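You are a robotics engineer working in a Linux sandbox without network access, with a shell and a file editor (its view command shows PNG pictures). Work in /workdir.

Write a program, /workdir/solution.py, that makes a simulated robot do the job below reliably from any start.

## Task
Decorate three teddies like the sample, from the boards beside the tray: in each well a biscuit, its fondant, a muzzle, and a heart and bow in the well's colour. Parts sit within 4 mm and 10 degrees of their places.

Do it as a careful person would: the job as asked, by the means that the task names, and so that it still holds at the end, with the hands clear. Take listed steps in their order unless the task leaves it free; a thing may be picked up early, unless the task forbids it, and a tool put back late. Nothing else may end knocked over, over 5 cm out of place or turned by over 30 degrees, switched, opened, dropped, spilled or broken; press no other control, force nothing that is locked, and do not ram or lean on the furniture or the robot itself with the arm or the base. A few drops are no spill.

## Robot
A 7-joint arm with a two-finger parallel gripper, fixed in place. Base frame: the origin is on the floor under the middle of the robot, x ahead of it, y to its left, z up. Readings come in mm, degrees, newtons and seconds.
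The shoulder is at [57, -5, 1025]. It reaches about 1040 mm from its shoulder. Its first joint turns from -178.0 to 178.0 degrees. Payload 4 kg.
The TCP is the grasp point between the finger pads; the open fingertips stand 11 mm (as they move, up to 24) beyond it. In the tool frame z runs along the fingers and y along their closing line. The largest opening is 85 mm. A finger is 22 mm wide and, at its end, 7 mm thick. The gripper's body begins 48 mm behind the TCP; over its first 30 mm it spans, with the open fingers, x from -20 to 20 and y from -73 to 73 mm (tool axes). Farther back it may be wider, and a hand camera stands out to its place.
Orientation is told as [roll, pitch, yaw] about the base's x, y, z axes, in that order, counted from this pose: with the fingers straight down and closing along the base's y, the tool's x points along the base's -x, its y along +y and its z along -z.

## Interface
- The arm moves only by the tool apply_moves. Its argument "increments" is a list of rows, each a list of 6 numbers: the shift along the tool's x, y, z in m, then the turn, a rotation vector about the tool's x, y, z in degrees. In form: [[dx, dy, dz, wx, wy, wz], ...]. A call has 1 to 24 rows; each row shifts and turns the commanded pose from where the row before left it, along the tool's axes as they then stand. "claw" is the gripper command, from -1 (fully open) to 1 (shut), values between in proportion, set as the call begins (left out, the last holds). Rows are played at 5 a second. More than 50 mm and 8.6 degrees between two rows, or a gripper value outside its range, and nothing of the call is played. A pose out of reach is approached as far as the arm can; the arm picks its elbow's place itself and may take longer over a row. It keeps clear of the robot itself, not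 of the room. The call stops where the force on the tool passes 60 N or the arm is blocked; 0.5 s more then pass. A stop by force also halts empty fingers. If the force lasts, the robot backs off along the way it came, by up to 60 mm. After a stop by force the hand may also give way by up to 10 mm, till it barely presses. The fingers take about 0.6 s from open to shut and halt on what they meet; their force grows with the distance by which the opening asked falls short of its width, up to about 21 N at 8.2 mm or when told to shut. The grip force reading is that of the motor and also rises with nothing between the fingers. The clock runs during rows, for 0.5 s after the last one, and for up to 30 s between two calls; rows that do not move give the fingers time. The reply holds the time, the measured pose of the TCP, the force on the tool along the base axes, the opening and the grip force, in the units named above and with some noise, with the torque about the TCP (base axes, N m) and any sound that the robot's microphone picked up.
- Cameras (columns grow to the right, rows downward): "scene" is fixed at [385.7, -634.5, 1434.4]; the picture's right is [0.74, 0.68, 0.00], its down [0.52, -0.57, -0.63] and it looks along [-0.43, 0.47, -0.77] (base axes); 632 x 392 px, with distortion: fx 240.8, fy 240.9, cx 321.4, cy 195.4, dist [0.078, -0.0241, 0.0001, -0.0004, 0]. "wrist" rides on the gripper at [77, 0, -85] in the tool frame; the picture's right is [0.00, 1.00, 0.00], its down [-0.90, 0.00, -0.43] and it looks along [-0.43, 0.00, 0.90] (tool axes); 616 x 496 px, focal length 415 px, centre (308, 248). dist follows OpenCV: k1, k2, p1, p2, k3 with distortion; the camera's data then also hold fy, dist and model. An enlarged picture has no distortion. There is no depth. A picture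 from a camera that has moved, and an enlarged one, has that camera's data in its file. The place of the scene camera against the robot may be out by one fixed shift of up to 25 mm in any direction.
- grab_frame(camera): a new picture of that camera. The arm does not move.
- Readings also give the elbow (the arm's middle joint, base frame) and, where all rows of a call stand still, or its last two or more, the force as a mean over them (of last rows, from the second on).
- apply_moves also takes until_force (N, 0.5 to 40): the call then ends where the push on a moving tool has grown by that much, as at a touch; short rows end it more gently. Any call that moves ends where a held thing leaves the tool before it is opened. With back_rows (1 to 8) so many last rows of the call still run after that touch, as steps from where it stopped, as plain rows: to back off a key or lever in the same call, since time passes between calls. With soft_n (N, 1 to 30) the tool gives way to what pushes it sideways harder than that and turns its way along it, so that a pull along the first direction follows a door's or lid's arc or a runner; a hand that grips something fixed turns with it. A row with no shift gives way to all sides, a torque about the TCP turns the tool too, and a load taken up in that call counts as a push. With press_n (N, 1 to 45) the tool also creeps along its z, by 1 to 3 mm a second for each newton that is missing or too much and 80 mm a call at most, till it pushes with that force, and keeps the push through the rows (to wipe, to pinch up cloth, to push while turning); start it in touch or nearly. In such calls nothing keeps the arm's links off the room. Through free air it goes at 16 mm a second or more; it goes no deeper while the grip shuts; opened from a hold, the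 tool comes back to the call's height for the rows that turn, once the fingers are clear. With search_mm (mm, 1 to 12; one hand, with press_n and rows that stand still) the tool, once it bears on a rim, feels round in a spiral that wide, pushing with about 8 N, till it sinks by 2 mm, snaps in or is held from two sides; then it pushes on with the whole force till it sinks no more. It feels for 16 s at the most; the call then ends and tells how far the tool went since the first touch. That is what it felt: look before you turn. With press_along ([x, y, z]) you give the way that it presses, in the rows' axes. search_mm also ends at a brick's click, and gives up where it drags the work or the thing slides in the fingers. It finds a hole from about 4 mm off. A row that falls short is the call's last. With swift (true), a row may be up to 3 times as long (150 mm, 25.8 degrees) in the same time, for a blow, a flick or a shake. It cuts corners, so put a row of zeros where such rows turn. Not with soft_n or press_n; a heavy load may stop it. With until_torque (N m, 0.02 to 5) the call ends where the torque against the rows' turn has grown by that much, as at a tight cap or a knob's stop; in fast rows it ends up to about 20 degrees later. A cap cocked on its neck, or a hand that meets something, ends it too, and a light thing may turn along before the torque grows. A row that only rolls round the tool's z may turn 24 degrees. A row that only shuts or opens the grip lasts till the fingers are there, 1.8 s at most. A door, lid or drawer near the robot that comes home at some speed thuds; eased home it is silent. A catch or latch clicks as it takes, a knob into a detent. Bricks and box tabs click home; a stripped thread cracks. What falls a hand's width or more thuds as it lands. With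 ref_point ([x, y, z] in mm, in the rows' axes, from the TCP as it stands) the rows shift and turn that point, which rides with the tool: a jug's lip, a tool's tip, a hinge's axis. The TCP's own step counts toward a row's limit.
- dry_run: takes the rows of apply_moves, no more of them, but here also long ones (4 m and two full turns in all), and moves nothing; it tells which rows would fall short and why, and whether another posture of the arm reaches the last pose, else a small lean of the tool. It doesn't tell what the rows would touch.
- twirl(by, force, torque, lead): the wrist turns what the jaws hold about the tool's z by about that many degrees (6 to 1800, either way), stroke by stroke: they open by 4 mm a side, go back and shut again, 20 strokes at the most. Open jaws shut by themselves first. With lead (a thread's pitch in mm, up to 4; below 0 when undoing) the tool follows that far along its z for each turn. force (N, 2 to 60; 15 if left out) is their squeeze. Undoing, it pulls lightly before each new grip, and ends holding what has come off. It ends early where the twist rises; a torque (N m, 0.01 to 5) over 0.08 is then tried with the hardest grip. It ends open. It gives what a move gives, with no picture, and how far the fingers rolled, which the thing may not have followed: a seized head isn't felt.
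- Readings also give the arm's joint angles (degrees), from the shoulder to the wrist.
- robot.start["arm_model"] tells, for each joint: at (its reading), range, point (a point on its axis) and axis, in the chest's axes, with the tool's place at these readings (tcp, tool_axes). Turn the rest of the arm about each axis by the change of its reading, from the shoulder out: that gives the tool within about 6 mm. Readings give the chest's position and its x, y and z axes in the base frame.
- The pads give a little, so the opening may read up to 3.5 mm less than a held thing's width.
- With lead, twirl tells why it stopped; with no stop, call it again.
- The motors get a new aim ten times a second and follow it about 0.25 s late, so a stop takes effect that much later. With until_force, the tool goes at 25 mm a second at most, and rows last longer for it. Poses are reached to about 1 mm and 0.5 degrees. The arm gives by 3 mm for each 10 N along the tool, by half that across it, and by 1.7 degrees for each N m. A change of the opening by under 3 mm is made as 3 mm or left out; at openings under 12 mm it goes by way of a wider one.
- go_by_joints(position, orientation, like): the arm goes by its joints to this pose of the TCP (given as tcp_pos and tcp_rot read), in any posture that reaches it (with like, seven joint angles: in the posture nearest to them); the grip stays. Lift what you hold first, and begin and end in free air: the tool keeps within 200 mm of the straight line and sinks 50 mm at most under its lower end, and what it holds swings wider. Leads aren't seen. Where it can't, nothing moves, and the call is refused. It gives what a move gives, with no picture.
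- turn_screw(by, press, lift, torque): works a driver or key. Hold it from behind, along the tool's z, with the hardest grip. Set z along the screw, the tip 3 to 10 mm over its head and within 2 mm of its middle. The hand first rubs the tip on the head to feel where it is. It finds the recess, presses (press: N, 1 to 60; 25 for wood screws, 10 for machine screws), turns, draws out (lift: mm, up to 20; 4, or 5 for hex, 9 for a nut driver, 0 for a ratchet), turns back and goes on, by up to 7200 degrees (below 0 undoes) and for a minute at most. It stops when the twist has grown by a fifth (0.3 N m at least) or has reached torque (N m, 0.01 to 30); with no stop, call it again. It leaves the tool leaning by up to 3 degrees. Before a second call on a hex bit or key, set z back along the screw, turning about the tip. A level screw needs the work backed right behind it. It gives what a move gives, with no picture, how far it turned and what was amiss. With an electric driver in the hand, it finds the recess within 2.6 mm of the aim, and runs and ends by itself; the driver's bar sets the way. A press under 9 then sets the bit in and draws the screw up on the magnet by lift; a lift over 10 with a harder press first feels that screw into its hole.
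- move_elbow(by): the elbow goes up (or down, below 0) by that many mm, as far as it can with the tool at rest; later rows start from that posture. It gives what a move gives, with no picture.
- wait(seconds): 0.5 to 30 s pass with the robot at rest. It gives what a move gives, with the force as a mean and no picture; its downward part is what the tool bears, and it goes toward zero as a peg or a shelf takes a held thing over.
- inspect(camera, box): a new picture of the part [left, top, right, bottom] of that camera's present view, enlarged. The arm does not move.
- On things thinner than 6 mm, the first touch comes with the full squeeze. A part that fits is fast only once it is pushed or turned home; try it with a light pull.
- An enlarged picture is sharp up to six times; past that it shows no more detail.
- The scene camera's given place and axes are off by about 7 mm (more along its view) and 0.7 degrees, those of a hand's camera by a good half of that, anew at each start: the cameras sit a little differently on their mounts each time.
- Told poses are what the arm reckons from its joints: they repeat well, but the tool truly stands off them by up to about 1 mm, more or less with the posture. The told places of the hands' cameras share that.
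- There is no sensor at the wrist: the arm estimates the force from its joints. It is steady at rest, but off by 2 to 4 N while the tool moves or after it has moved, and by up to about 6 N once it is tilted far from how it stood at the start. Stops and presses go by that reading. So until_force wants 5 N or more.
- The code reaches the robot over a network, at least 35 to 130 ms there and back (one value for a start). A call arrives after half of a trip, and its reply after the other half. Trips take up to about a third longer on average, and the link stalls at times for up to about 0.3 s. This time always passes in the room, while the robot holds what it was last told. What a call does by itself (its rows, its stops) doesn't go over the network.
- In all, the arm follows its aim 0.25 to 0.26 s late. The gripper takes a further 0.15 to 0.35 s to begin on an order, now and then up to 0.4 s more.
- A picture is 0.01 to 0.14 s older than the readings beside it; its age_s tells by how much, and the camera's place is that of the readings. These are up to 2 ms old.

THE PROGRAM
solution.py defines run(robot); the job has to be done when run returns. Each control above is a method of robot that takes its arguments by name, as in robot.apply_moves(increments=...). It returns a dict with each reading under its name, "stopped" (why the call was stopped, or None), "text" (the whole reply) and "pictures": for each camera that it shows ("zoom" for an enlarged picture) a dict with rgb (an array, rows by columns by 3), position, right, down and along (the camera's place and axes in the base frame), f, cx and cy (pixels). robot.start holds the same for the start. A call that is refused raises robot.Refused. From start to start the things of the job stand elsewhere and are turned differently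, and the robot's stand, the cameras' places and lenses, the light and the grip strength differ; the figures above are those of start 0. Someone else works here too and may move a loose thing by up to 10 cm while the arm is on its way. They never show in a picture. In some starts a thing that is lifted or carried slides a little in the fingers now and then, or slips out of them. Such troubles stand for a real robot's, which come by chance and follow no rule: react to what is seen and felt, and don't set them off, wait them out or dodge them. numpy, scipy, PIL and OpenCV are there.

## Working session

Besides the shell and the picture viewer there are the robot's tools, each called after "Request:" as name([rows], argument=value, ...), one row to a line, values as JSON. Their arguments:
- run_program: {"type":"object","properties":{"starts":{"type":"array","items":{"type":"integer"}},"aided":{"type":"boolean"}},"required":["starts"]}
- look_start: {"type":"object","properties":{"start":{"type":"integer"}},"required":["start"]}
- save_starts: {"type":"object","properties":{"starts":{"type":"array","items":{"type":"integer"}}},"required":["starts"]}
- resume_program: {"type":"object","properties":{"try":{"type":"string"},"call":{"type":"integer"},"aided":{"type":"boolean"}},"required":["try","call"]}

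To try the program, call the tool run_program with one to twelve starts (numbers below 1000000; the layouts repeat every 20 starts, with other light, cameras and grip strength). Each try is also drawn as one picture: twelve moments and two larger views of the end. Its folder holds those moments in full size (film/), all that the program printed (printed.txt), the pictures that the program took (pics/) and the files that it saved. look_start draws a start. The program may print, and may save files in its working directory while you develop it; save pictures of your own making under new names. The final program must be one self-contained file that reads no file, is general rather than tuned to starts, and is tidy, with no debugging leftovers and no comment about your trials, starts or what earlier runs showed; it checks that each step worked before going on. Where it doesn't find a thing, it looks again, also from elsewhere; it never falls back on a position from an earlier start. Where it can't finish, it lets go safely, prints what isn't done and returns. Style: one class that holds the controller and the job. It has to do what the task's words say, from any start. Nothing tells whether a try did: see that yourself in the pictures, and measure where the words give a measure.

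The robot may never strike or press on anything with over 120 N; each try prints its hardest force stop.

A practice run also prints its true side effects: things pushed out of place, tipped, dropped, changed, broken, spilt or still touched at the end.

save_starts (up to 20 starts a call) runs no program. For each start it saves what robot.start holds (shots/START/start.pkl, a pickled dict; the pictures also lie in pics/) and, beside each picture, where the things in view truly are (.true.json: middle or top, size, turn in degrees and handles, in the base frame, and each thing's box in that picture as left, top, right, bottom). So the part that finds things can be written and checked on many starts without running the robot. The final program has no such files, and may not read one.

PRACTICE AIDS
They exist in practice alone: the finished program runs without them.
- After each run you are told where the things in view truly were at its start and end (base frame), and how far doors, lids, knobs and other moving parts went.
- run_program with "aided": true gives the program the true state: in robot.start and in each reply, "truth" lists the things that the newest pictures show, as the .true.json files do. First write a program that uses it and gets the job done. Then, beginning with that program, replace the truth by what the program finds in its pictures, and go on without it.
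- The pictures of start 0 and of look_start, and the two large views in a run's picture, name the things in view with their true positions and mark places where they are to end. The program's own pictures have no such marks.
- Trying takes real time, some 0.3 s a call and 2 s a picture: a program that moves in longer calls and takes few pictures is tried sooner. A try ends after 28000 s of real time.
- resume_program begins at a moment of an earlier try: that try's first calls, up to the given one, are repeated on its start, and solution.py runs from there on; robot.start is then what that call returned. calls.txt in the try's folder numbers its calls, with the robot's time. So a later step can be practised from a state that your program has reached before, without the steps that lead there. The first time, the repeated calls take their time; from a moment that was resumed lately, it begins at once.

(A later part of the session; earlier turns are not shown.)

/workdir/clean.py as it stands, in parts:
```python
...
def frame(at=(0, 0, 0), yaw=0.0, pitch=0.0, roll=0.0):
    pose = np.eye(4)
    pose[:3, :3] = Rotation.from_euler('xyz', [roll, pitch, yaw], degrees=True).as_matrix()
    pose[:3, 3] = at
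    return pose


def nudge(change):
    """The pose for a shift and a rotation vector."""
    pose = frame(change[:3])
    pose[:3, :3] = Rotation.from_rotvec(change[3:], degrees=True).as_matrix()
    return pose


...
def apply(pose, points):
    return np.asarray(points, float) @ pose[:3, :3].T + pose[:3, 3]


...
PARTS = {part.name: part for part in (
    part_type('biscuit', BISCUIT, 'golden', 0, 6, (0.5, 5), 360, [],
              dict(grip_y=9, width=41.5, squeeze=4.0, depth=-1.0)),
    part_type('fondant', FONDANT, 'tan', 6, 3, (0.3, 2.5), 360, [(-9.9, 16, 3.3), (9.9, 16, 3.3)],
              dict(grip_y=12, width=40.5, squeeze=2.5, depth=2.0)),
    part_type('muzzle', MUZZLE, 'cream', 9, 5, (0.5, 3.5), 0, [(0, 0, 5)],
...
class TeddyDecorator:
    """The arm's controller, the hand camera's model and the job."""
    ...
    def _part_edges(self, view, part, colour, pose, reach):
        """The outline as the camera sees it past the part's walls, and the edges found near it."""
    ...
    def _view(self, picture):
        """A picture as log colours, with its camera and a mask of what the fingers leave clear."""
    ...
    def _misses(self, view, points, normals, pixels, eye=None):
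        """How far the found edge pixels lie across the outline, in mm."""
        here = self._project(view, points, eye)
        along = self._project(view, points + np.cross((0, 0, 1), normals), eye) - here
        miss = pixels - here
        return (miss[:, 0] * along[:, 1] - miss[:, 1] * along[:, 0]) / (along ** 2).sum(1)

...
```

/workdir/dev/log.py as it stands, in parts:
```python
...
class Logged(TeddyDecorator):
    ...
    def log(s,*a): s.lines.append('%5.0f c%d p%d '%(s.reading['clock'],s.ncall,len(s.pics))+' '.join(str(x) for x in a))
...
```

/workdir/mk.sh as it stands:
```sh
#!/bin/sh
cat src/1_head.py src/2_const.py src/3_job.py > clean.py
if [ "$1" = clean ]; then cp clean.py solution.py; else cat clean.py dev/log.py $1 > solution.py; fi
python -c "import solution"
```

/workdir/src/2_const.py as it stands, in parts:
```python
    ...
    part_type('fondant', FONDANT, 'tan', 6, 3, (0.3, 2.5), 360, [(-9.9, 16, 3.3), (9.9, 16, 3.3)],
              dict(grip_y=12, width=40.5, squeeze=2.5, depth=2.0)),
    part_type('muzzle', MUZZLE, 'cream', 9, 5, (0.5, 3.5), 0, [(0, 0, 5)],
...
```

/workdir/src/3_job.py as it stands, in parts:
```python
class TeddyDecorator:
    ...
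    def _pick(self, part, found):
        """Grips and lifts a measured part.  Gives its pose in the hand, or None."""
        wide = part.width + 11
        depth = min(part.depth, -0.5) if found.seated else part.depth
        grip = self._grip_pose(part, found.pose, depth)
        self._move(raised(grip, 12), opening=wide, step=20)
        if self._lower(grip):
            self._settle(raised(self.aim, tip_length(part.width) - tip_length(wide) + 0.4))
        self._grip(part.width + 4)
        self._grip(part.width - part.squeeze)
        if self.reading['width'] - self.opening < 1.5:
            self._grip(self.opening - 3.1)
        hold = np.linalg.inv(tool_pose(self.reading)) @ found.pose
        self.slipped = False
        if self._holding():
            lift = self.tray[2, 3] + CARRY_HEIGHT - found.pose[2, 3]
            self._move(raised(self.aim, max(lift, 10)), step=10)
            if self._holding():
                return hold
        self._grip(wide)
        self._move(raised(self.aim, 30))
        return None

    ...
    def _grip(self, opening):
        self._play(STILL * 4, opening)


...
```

View /workdir/pics/a.png

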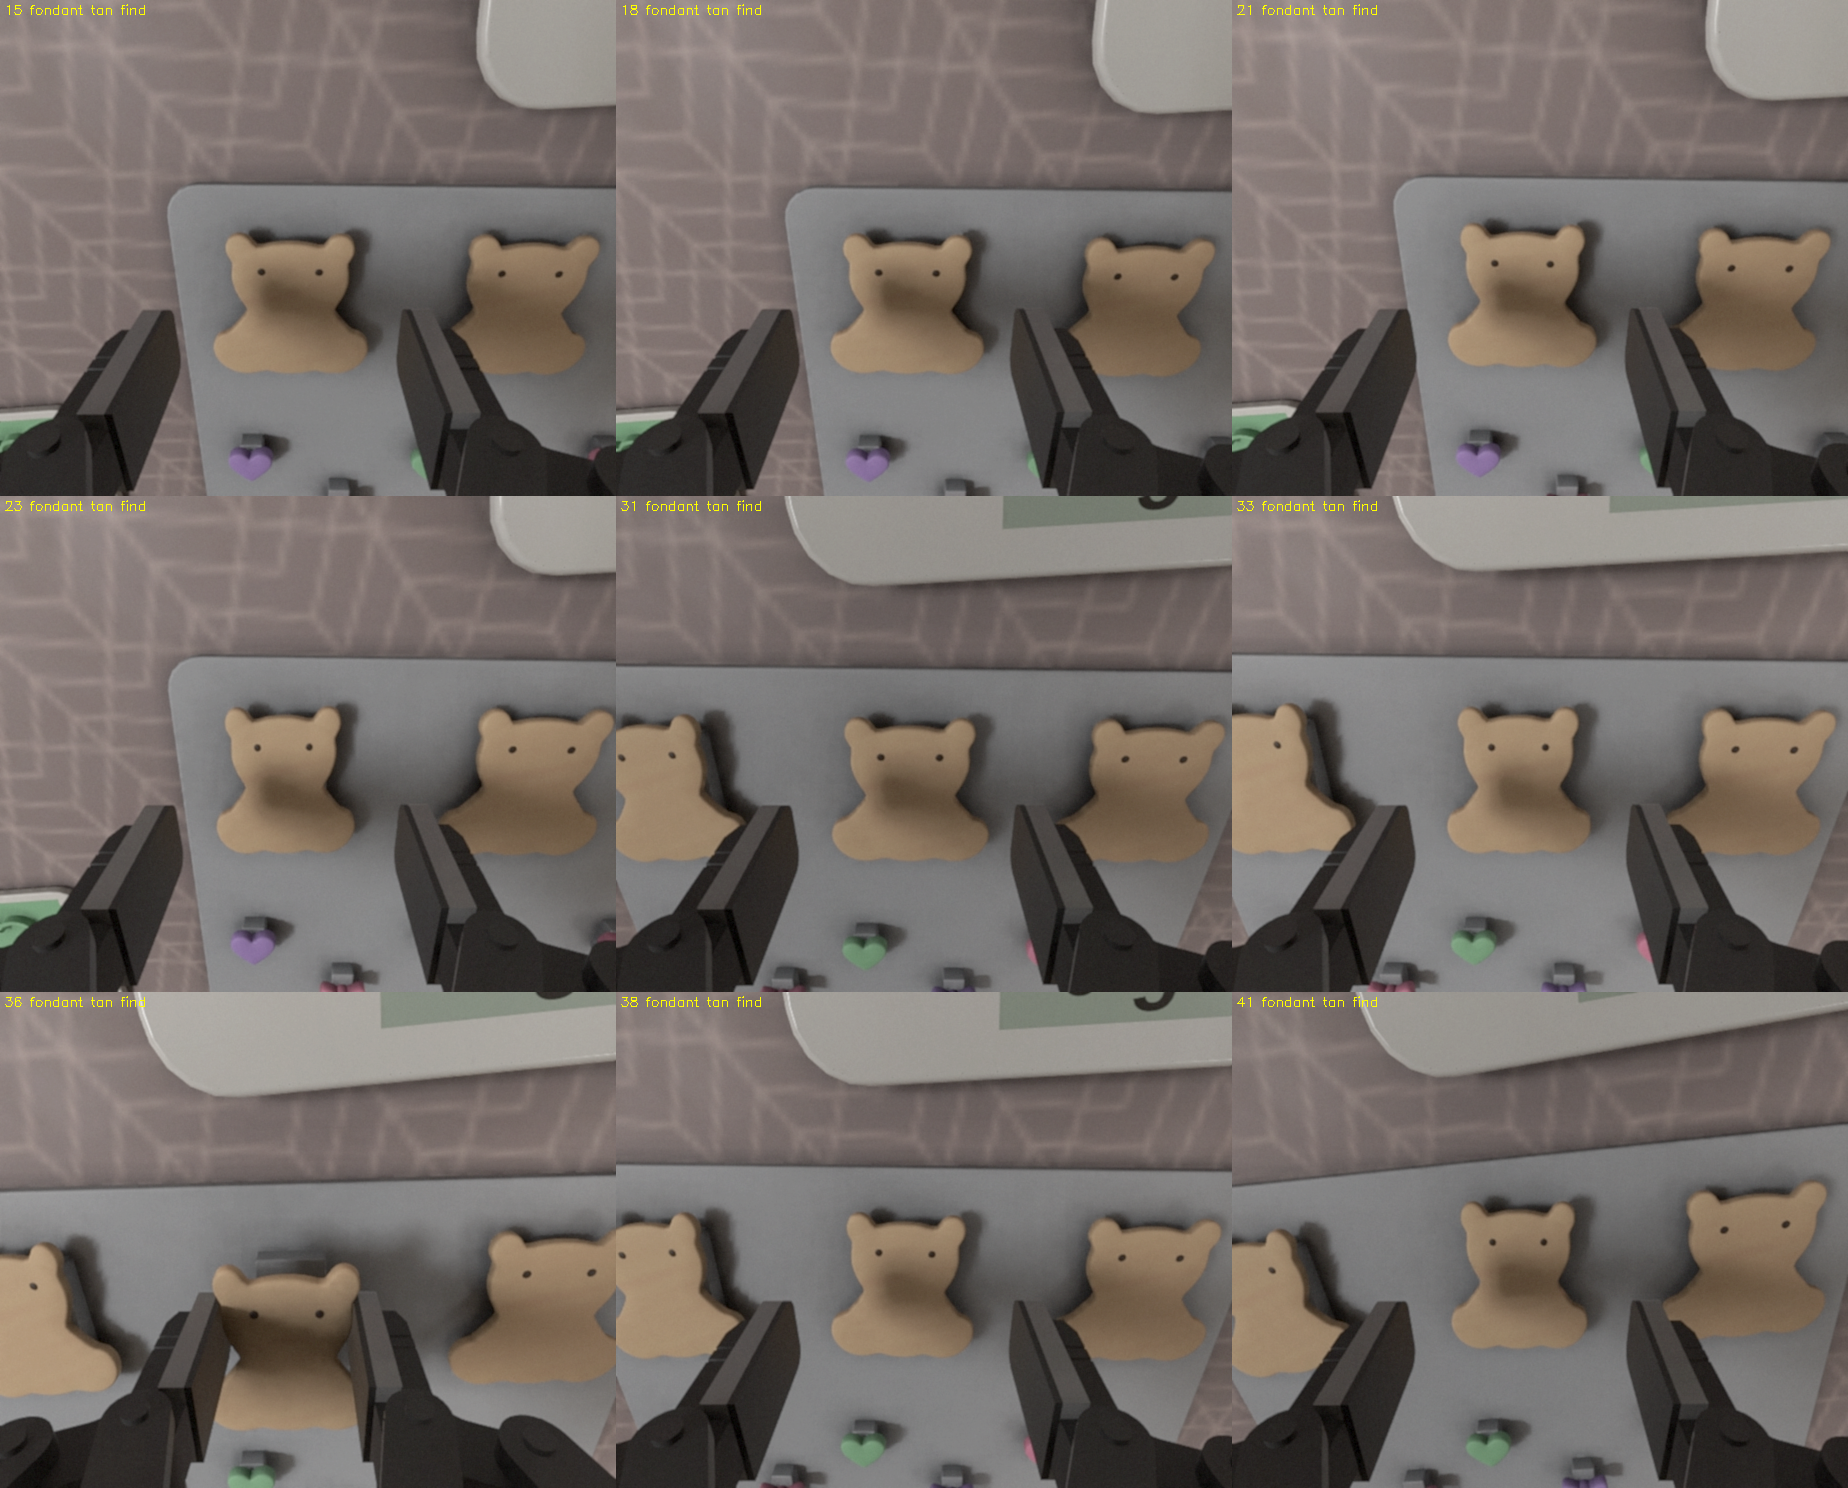

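```bash
cd /workdir && cat > dev/off.py <<'EOF'
import pickle,sys,cv2,numpy as np,copy
sys.path.insert(0,'.')
from clean import *
np.set_printoptions(suppress=True, precision=1, linewidth=200)
def load(run):
    P=pickle.load(open(run+'/pics.pkl','rb'))
    j=TeddyDecorator.__new__(TeddyDecorator)
    def view(i):
        p=P[i-1]; j.eye=p['eye']; j.white=p['white']; j.tray=p['tray']; j.reading=p['reading']; j.done={}
        return j._view({**p['pic'],'rgb':cv2.imdecode(p['pic']['rgb'],1)})
    return j,P,view
EOF
cat > dev/dent.py <<'EOF'
from off import *
import re
def scale(j,views,part,pose,colour='tan'):
    s=1.0
    for reach in (4,3,2,1.5):
        q=copy.copy(part); q.points=part.points*(s,1,1); q.dots=[]
        edges=[(v,*j._part_edges(v,q,colour,pose,reach)) for v in views]
        def misses(x):
            m=pose@nudge(np.r_[x[0],x[1],0,0,0,x[2]])
            return np.concatenate([j._misses(v,apply(m,rim*(1+x[3],1,1)+x[4]*part.normals),part.normals@m[:3,:3].T,px)[c&sh] for v,rim,px,c,sh in edges])
        x=least_squares(misses,np.zeros(5),loss='cauchy',f_scale=reach/4).x
        pose=pose@nudge(np.r_[x[0],x[1],0,0,0,x[2]]); s*=1+x[3]
    return s,pose
if __name__=='__main__':
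  for run in sys.argv[1:]:
    j,P,view=load(run); print(run)
    for l in open(run+'/log.txt'):
        m=re.search(r' p(\d+) .*measure fondant.*true\((\d+) (-?\d+) z\d+-\d+ y(-?\d+)',l)
        if m:
            i=int(m[1]); pose=frame((int(m[2])+.5,int(m[3]),762.3),int(m[4]))
            print('%.1f'%(100-100*scale(j,[view(i-1),view(i)],PARTS['fondant'],pose)[0]),end=' ')
        m=re.search(r'grip ask (\S+) w (\S+) F (\S+)',l)
        if m: print('[%s %s]'%(m[1],m[3]),end=' ')
    print()
EOF
python dev/dent.py runs/014_start{9,5,2,14}; for s in 5 2 14; do cut -c1-40 runs/014_start$s/x.txt | tr '\n' ';' | sed 's/lean//g; s/|[^;]*//g'; echo; done
```

```text
runs/014_start9
-0.3 [38.0 6.9] -0.4 [33.0 14.5] 4.4 12.3 12.3 12.3 -0.0 [35.5 0.0] 8.8 9.0 [33.0 5.7] 8.8 [34.0 0.0] 14.3 0.1 [35.5 9.9] 0.2 [35.5 13.0] 0.0 [35.5 8.0] -0.1 [38.0 8.1] 0.1 [33.0 16.2] 1.8 
runs/014_start5
-0.4 [33.0 13.1] 2.2 [34.0 7.7] 2.1 [35.5 4.4] 2.1 [35.5 6.9] 2.3 [35.5 3.7] 2.1 0.1 [38.0 7.1] -0.3 [33.0 12.8] 1.2 [34.0 8.8] 1.3 [35.5 6.4] 1.3 [35.5 5.7] 1.2 -0.2 [35.5 6.9] -0.1 [38.0 4.4] -0.1 [33.0 12.2] 1.3 [34.0 9.0] 1.5 [35.5 6.1] 1.3 
runs/014_start2
0.0 [38.0 8.7] -0.3 [33.0 17.3] -0.3 [34.0 12.2] -0.4 [35.5 7.7] -0.3 [35.5 8.6] -0.3 0.0 [35.5 6.7] -0.1 [38.0 10.3] 0.0 [33.0 16.2] 0.0 [34.0 12.4] 0.1 [35.5 11.4] 0.1 0.1 [35.5 9.6] 0.1 [35.5 7.3] -0.0 [38.0 8.5] 0.1 [33.0 14.2] 2.0 [34.0 8.6] 2.0 
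runs/014_start14
-0.4 [35.5 7.7] -0.5 [38.0 6.8] -0.5 [33.0 12.8] -0.4 [34.0 9.3] -0.5 [35.5 7.8] -0.4 0.0 [35.5 7.8] -0.1 [35.5 6.7] -0.2 [38.0 6.2] 0.1 [33.0 12.8] -0.1 [34.0 10.4] -0.2 
(8, 4, 33)  0 w 36.6 F 13.1 ;(4, 2.5, 34)  0 w 36.3 F 7.7 ;(8, 4, 35.5)  0 w 37.7 F 4.4 ;(8, 2, 35.5)  0 w 37.7 F 6.9 ;(4, 4, 35.5)  0 w 37.4 F 3.7 ;-;(12, 2, 38)  4 w 40.3 F 7.1 ;(8, 4, 33)  4 w 36.6 F 12.8 ;(4, 2.5, 34)  4 w 36.6 F 8.8 ;(8, 4, 35.5)  4 w 37.7 F 6.4 ;(8, 2, 35.5)  4 w 38.1 F 5.7 ;-;(4, 4, 35.5)  18 w 37.7 F 6.9 ;(12, 2, 38)  20 w 39.6 F 4.4 ;(8, 4, 33)  18 w 36.3 F 12.2 ;(4, 2.5, 34)  18 w 36.6 F 9.0 ;(8, 4, 35.5)  18 w 37.4 F 6.1 ;-;
(12, 2, 38)  0 w 40.1 F 8.7 ;(8, 4, 33)  0 w 36.9 F 17.3 ;(4, 2.5, 34)  0 w 37.2 F 12.2 ;(8, 4, 35.5)  0 w 37.6 F 7.7 ;(8, 2, 35.5)  0 w 37.6 F 8.6 ;-;(4, 4, 35.5)  0 w 38.0 F 6.7 ;(12, 2, 38)  0 w 40.1 F 10.3 ;(8, 4, 33)  0 w 36.9 F 16.2 ;(4, 2.5, 34)  0 w 37.2 F 12.4 ;(8, 4, 35.5)  0 w 38.0 F 11.4 ;-;(8, 2, 35.5)  2 w 37.6 F 9.6 ;(4, 4, 35.5)  2 w 38.0 F 7.3 ;(12, 2, 38)  2 w 40.1 F 8.5 ;(8, 4, 33)  2 w 36.5 F 14.2 ;(4, 2.5, 34)  2 w 36.9 F 8.6 ;-;
(4, 4, 35.5)  0 w 38.1 F 7.7 ;(12, 2, 38)  0 w 40.5 F 6.8 ;(8, 4, 33)  0 w 37.2 F 12.8 ;(4, 2.5, 34)  0 w 37.5 F 9.3 ;(8, 4, 35.5)  0 w 38.7 F 7.8 ;-;(8, 2, 35.5)  0 w 38.4 F 7.8 ;(4, 4, 35.5)  0 w 38.1 F 6.7 ;(12, 2, 38)  0 w 40.8 F 6.2 ;(8, 4, 33)  0 w 37.2 F 12.8 ;(4, 2.5, 34)  0 w 37.5 F 10.4 ;-;
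```

```bash
cd /workdir && grep -E "FILL|held|stop|pick|grip" runs/013_start5/log.txt | cut -c1-190 | head -90; cut -d'|' -f2 runs/014_start5/x.txt
```

```text
   39 c16 p6 stop [528.8, 322.0, 778.6] [-2.3, -0.9, 2.3] 10.0 stopped in row 21: the force on the tool changed by as much as was ask 1.8
   56 c25 p10 FILL 2 biscuit
   70 c36 p12   grip ask 37.5 w 42.2 F 14.1 [411.2, 490.0, 783.9] [0.0, 0.2, -139.5]
   72 c37 p12  pick biscuit True lean 0 w 42.2 F 15.0 true(406 485 z784-790 y-49 t0 60x60x6)
   76 c39 p13 !!   held biscuit [-0.6  4.1  0.1] m 0.89 dots 0 (597.2 268.4 782.7 y-48.3 t0.1) true(598 268 z781-790 y-49 t3 60x60x6) w 41.4 12.4
   86 c47 p15 FILL 1 biscuit
  100 c58 p17   grip ask 37.5 w 42.9 F 15.5 [358.9, 552.8, 784.5] [0.0, 0.1, -139.4]
  102 c59 p17  pick biscuit True lean 0 w 42.9 F 15.1 true(352 547 z783-789 y-49 t0 60x60x6)
  106 c61 p18   held biscuit [-0.3 -0.5  0.8] m 0.94 dots 0 (537.1 330.3 782.6 y-47.5 t0.2) true(538 331 z783-789 y-48 t0 60x60x6) w 42.9 15.1
  115 c69 p20 FILL 0 biscuit
  128 c78 p22   grip ask 37.5 w 42.9 F 15.0 [305.9, 614.8, 785.0] [0.1, 0.2, -139.4]
  129 c79 p22  pick biscuit True lean 0 w 42.9 F 15.1 true(299 609 z783-789 y-49 t0 60x60x6)
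  134 c81 p23   held biscuit [-0.9  0.1  0.1] m 0.94 dots 0 (479.4 395.2 783.2 y-48.2 t0.4) true(481 395 z783-790 y-48 t0 60x60x6) w 42.9 15.7
  144 c90 p25 FILL 0 fondant
  156 c98 p27   grip ask 38.0 w 40.0 F 7.1 [705.7, 198.9, 781.7] [-0.1, 0.1, -126.9]
  158 c99 p27 !! stop [705.6, 198.8, 803.0] [0.9, 0.3, -2.2] 37.7 stopped in row 5: the held thing left the tool; the commanded pose is  30.7
  162 c102 p27 !!  pick fondant False lean 0 w 51.4 F 0.1 true(700 190 z762-766 y-35 t0 58x58x4)
  174 c112 p30   grip ask 38.0 w 40.3 F 6.6 [705.3, 199.9, 782.1] [-0.1, 0.3, -125.4]
  176 c113 p30  pick fondant True lean 0 w 40.3 F 6.2 true(699 189 z783-786 y-35 t0 58x58x4)
  178 c114 p30 !! stop [641.5, 258.4, 803.3] [-0.1, -1.3, -1.0] 38.5 stopped in row 8: the held thing left the tool; the commanded pose is  20.4
  187 c122 p33 !! stop [675.2, 225.0, 781.6] [-1.0, 1.4, 1.6] 51.1 stopped in row 7: the force on the tool changed by as much as was aske 30.8
  197 c130 p33 !!  pick fondant False lean 0 w 51.1 F 0.1 true(664 221 z750-762 y-37 t9 58x58x4)
  212 c142 p36   grip ask 34.9 w 34.8 F 1.6 [670.4, 229.4, 777.1] [0.2, 0.4, -126.9]
  215 c144 p36 !!  pick fondant False lean 0 w 51.4 F 0.1 true(661 221 z750-762 y-35 t9 58x58x4)
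  228 c156 p39   grip ask 44.5 w 44.8 F 2.2 [668.5, 230.7, 775.7] [-0.1, 0.1, -126.1]
  232 c158 p39   grip ask 34.9 w 36.3 F 3.4 [669.4, 230.3, 776.8] [0.4, 0.1, -125.9]
  233 c159 p39 !! stop [667.5, 230.5, 799.7] [-2.1, 1.7, -1.5] 35.1 stopped in row 3: the held thing left the tool; the commanded pose is  26.5
  237 c162 p39 !!  pick fondant False lean 0 w 51.1 F 0.0 true(657 223 z750-761 y-36 t8 58x58x4)
  250 c174 p42   grip ask 44.5 w 44.8 F 1.5 [664.2, 231.3, 775.8] [-0.1, 0.0, -126.7]
  256 c178 p42 !!  pick fondant False lean 0 w 51.1 F 0.0 true(657 223 z750-762 y-36 t8 58x58x4)
  274 c191 p45 !!  pick fondant False lean 0 w 52.2 F 0.0 true(655 225 z750-762 y-35 t8 58x58x4)
  274 c191 p45 FILL 1 fondant
  285 c200 p47   grip ask 38.0 w 40.3 F 6.5 [766.1, 152.1, 781.7] [-0.1, 4.2, -126.6]
  287 c201 p47 !! stop [766.8, 151.9, 802.9] [-0.3, 1.3, -2.3] 38.1 stopped in row 5: the held thing left the tool; the commanded pose is  39.0
  291 c204 p47 !!  pick fondant False lean 4 w 52.2 F 0.0 true(768 143 z762-765 y-34 t0 58x58x4)
  304 c214 p50   grip ask 38.0 w 40.0 F 6.5 [770.6, 151.1, 781.6] [0.1, 6.1, -123.7]
  306 c215 p50  pick fondant True lean 6 w 40.0 F 6.2 true(767 143 z783-788 y-32 t1 58x58x4)
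  308 c216 p50 !! stop [620.8, 272.8, 803.0] [-1.0, 0.4, 0.3] 38.1 stopped in row 12: the held thing left the tool; the commanded pose is 15.0
  322 c228 p53   grip ask 44.5 w 44.8 F 1.9 [687.3, 233.4, 782.5] [0.7, 0.5, -131.1]
  323 c229 p53   grip ask 38.0 w 38.1 F 1.5 [687.5, 234.2, 783.3] [0.7, 0.3, -131.2]
  324 c230 p53   grip ask 34.9 w 35.9 F 3.6 [688.1, 234.0, 783.5] [0.8, 0.2, -131.2]
  328 c232 p53 !!  pick fondant False lean 0 w 51.1 F 0.2 true(678 226 z757-767 y-39 t6 58x58x4)
  341 c244 p56   grip ask 44.5 w 45.1 F 1.6 [686.7, 233.5, 782.3] [0.5, 0.1, -129.9]
  343 c245 p56   grip ask 38.0 w 38.9 F 0.9 [687.0, 235.4, 783.3] [0.4, 0.3, -129.6]
  344 c246 p56   grip ask 34.9 w 35.1 F 2.0 [687.4, 235.5, 783.7] [0.4, 0.3, -129.7]
  347 c248 p56 !!  pick fondant False lean 0 w 51.4 F 0.0 true(679 229 z757-767 y-37 t6 58x58x4)
  361 c260 p59   grip ask 44.5 w 44.8 F 2.1 [686.8, 237.2, 782.3] [0.6, 0.1, -127.4]
  362 c261 p59   grip ask 38.0 w 38.5 F 1.4 [686.6, 238.1, 783.2] [0.4, -0.1, -127.4]
  364 c262 p59   grip ask 34.9 w 35.1 F 2.7 [686.9, 238.2, 783.7] [0.3, 0.1, -127.5]
  367 c264 p59 !!  pick fondant False lean 0 w 51.4 F 0.0 true(677 230 z757-767 y-35 t6 58x58x4)
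  380 c276 p62   grip ask 44.5 w 44.8 F 1.4 [684.0, 237.7, 782.6] [0.2, 0.2, -126.0]
  382 c277 p62   grip ask 38.0 w 38.1 F 1.1 [683.9, 239.4, 783.5] [0.1, 0.0, -126.0]
  384 c278 p62   grip ask 34.9 w 36.3 F 4.5 [684.0, 239.2, 783.7] [0.3, 0.2, -125.5]
  385 c279 p62 !! stop [682.2, 239.0, 798.9] [-1.1, 0.5, -1.1] 35.1 stopped in row 3: the held thing left the tool; the commanded pose is  27.6
  389 c282 p62 !!  pick fondant False lean 0 w 52.2 F 0.1 true(673 229 z758-767 y-33 t5 58x58x4)
  402 c294 p65   grip ask 44.5 w 44.8 F 1.6 [679.2, 238.4, 782.7] [0.4, 0.3, -122.8]
  404 c295 p65   grip ask 38.0 w 38.9 F 3.1 [679.8, 238.8, 783.2] [0.4, 0.1, -122.9]
  406 c296 p65   grip ask 34.9 w 35.5 F 3.6 [679.8, 239.0, 783.7] [0.2, 0.1, -122.9]
  409 c298 p65 !!  pick fondant False lean 0 w 52.2 F 0.1 true(671 229 z758-767 y-29 t5 58x58x4)
  409 c298 p65 FILL 2 fondant
  422 c309 p67   grip ask 38.0 w 40.0 F 5.4 [818.8, 114.1, 779.9] [-0.2, 16.0, -126.0]
  424 c310 p67  pick fondant True lean 16 w 40.0 F 5.4 true(817 110 z784-787 y-35 t0 58x58x4)
  434 c316 p70   held fondant [-0.1 -0.6  0.8] m 0.94 dots 2 (587.6 269.8 782.6 y-44.7 t0.4) true(590 270 z784-788 y-45 t1 58x58x4) w 40.0 5.2
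  443 c324 p72 FILL 2 muzzle
  456 c335 p74   grip ask 9.3 w 13.3 F 11.7 [337.0, 414.6, 785.4] [0.0, 0.1, -135.4]
  458 c336 p74  pick muzzle True lean 0 w 13.3 F 11.5 true(338 416 z783-788 y-49 t0 14x14x5)
  463 c338 p75   held muzzle [-0.2  0.9 -0. ] m 0.96 dots 1 (594.4 274.9 782.4 y-45.3 t0.1) true(595 274 z783-788 y-49 t0 14x14x5) w 13.3 11.8
  473 c348 p77 FILL 2 heart
  485 c358 p80   grip ask 14.5 w 18.1 F 11.7 [686.0, 105.2, 784.2] [0.0, -0.1, -125.0]
  487 c359 p80  pick heart True lean 0 w 18.1 F 11.4 true(685 104 z783-788 y-35 t0 19x17x4)
  490 c361 p81   held heart [-1.   0.8  0.8] m 0.98 dots 0 (578.6 260.6 782.7 y-44.5 t0.2) true(580 260 z783-788 y-46 t0 19x17x4) w 18.1 10.6
  501 c372 p83 FILL 2 bow
  515 c384 p86   grip ask 16.5 w 19.6 F 12.0 [764.5, 8.7, 785.2] [0.0, -0.1, -125.9]
  517 c385 p86  pick bow True lean 0 w 19.6 F 11.3 true(765 10 z782-787 y-36 t0 21x10x5)
  522 c387 p87   held bow [-0.1  0.4  0.8] m 0.98 dots 0 (605.6 286.0 782.0 y-44.1 t0.1) true(607 286 z782-787 y-45 t0 21x10x5) w 19.6 11.6
  535 c400 p91 FILL 0 fondant
  559 c418 p97   grip ask 44.5 w 44.8 F 1.4 [676.5, 238.2, 782.5] [0.7, -0.2, -119.8]
  560 c419 p97   grip ask 38.0 w 38.9 F 3.6 [675.8, 240.0, 783.5] [0.6, 0.2, -119.8]
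  562 c420 p97   grip ask 34.9 w 35.9 F 4.8 [676.0, 240.1, 784.0] [0.4, 0.1, -119.9]
  566 c422 p97 !!  pick fondant False lean 0 w 52.2 F 0.0 true(669 231 z758-767 y-27 t5 58x58x4)
  579 c434 p100   grip ask 44.5 w 45.5 F 1.1 [673.3, 240.8, 782.5] [0.5, 0.1, -117.0]
  581 c435 p100   grip ask 38.0 w 37.4 F 3.4 [674.6, 240.7, 783.7] [0.2, 0.3, -117.1]
  583 c436 p100   grip ask 34.9 w 35.5 F 6.1 [674.6, 240.9, 783.7] [0.3, 0.1, -117.2]
  586 c438 p100 !!  pick fondant False lean 0 w 52.2 F 0.1 true(666 231 z758-768 y-25 t6 58x58x4)
  600 c450 p103   grip ask 44.5 w 44.8 F 1.4 [670.8, 239.5, 782.6] [0.3, 0.1, -114.8]
  602 c451 p103   grip ask 38.0 w 38.1 F 1.7 [670.8, 240.2, 783.8] [0.2, 0.3, -114.5]
  603 c452 p103   grip ask 34.9 w 36.3 F 4.6 [671.3, 240.6, 784.0] [0.2, 0.3, -114.6]
  604 c453 p103 !! stop [669.1, 240.2, 794.9] [-0.4, 0.8, -0.7] 35.1 stopped in row 3: the held thing left the tool; the commanded pose is  37.5
  608 c456 p103 !!  pick fondant False lean 0 w 51.1 F 0.0 true(662 229 z758-768 y-22 t6 58x58x4)
  622 c468 p106   grip ask 44.5 w 44.8 F 1.9 [664.9, 238.3, 782.4] [0.6, 0.2, -112.4]
 w 36.6 held [ 0.3 -1.2  1.1] t0 at [-0.3  0.2  0.1] end [-1.6  0.9 -0.5]
 w 36.3 held [-0.2 -1.6  0.3] t0 at [-0.4  0.2 -0.1] end [-1.   0.5 -0.5]
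 w 37.7 held [ 0.1 -0.2  1. ] t0 at [-0.4  0.2 -0. ] end [-1.2  0.6 -0.8]
 w 37.7 held [-0.1 -0.4  0.9] t0 at [-0.3  0.1  0.1] end [-1.   0.1 -0.3]
 w 37.4 held [-1.4 -1.  -0.3] t0 at [-0.   0.1 -0.1] end [ 1.1 -0.2  0.2]
-
 w 40.3 held [-1.  -0.2  0.5] t0 at [0.6 0.2 0. ] end [1.5 0.1 0. ]
 w 36.6 held [ 0.1 -0.2 -0.3] t0 at [ 0.7 -0.2 -0.3] end [-0.5  0.3 -0.2]
 w 36.6 held [ 0.  -1.9  0.4] t0 at [ 0.2  0.2 -0.3] end [-0.9 -0.1 -0.5]
 w 37.7 held [-1.1 -0.7  0.4] t0 at [-0.8  0.  -0.1] end [ 0.1  1.1 -0.6]
 w 38.1 held [-1.1 -0.7  0.8] t0 at [-0.2 -0.5  0.2] end [ 0.4  0.2 -0.8]
-
 w 37.7 held [ 0.4 -3.6 -0.8] t0 at [0.6 0.3 0.1] end [-0.   0.1  0.5]
 w 39.6 held [-0.6 -0.   1. ] t0 at [-0.9 -0.7 -0. ] end [-0.5 -0.1  0. ]
 w 36.3 held [ 0.3 -0.4 -0.5] t0 at [-0.3 -0.6  0.1] end [-1.  -0.1  0.3]
 w 36.6 held [-0.6 -3.3 -0.8] t0 at [-0.   0.2  0.1] end [-0.7 -0.1  0.3]
 w 37.4 held [-2.1  0.9  0.5] t3 at [ 0.1 -0.2  0.3] end [ 0.6 -1.3  0.2]
-
```

```bash
cd /workdir && python - <<'EOF'
import re
p='src/2_const.py'; s=open(p).read()
s=s.replace("dict(grip_y=12, width=40.5, squeeze=2.5, depth=2.0)","dict(grip_y=7.5, width=39.5, squeeze=4.2, depth=3.0)")
open(p,'w').write(s)
p='src/3_job.py'; s=open(p).read()
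s=s.replace("""        self._grip(part.width + 4)
        self._grip(part.width - part.squeeze)
""","""        for steps in (2, 1, 0):
            self._grip(part.width - part.squeeze + 3.2 * steps)
""")
open(p,'w').write(s)
EOF
./mk.sh
```

```text
(no output)
```

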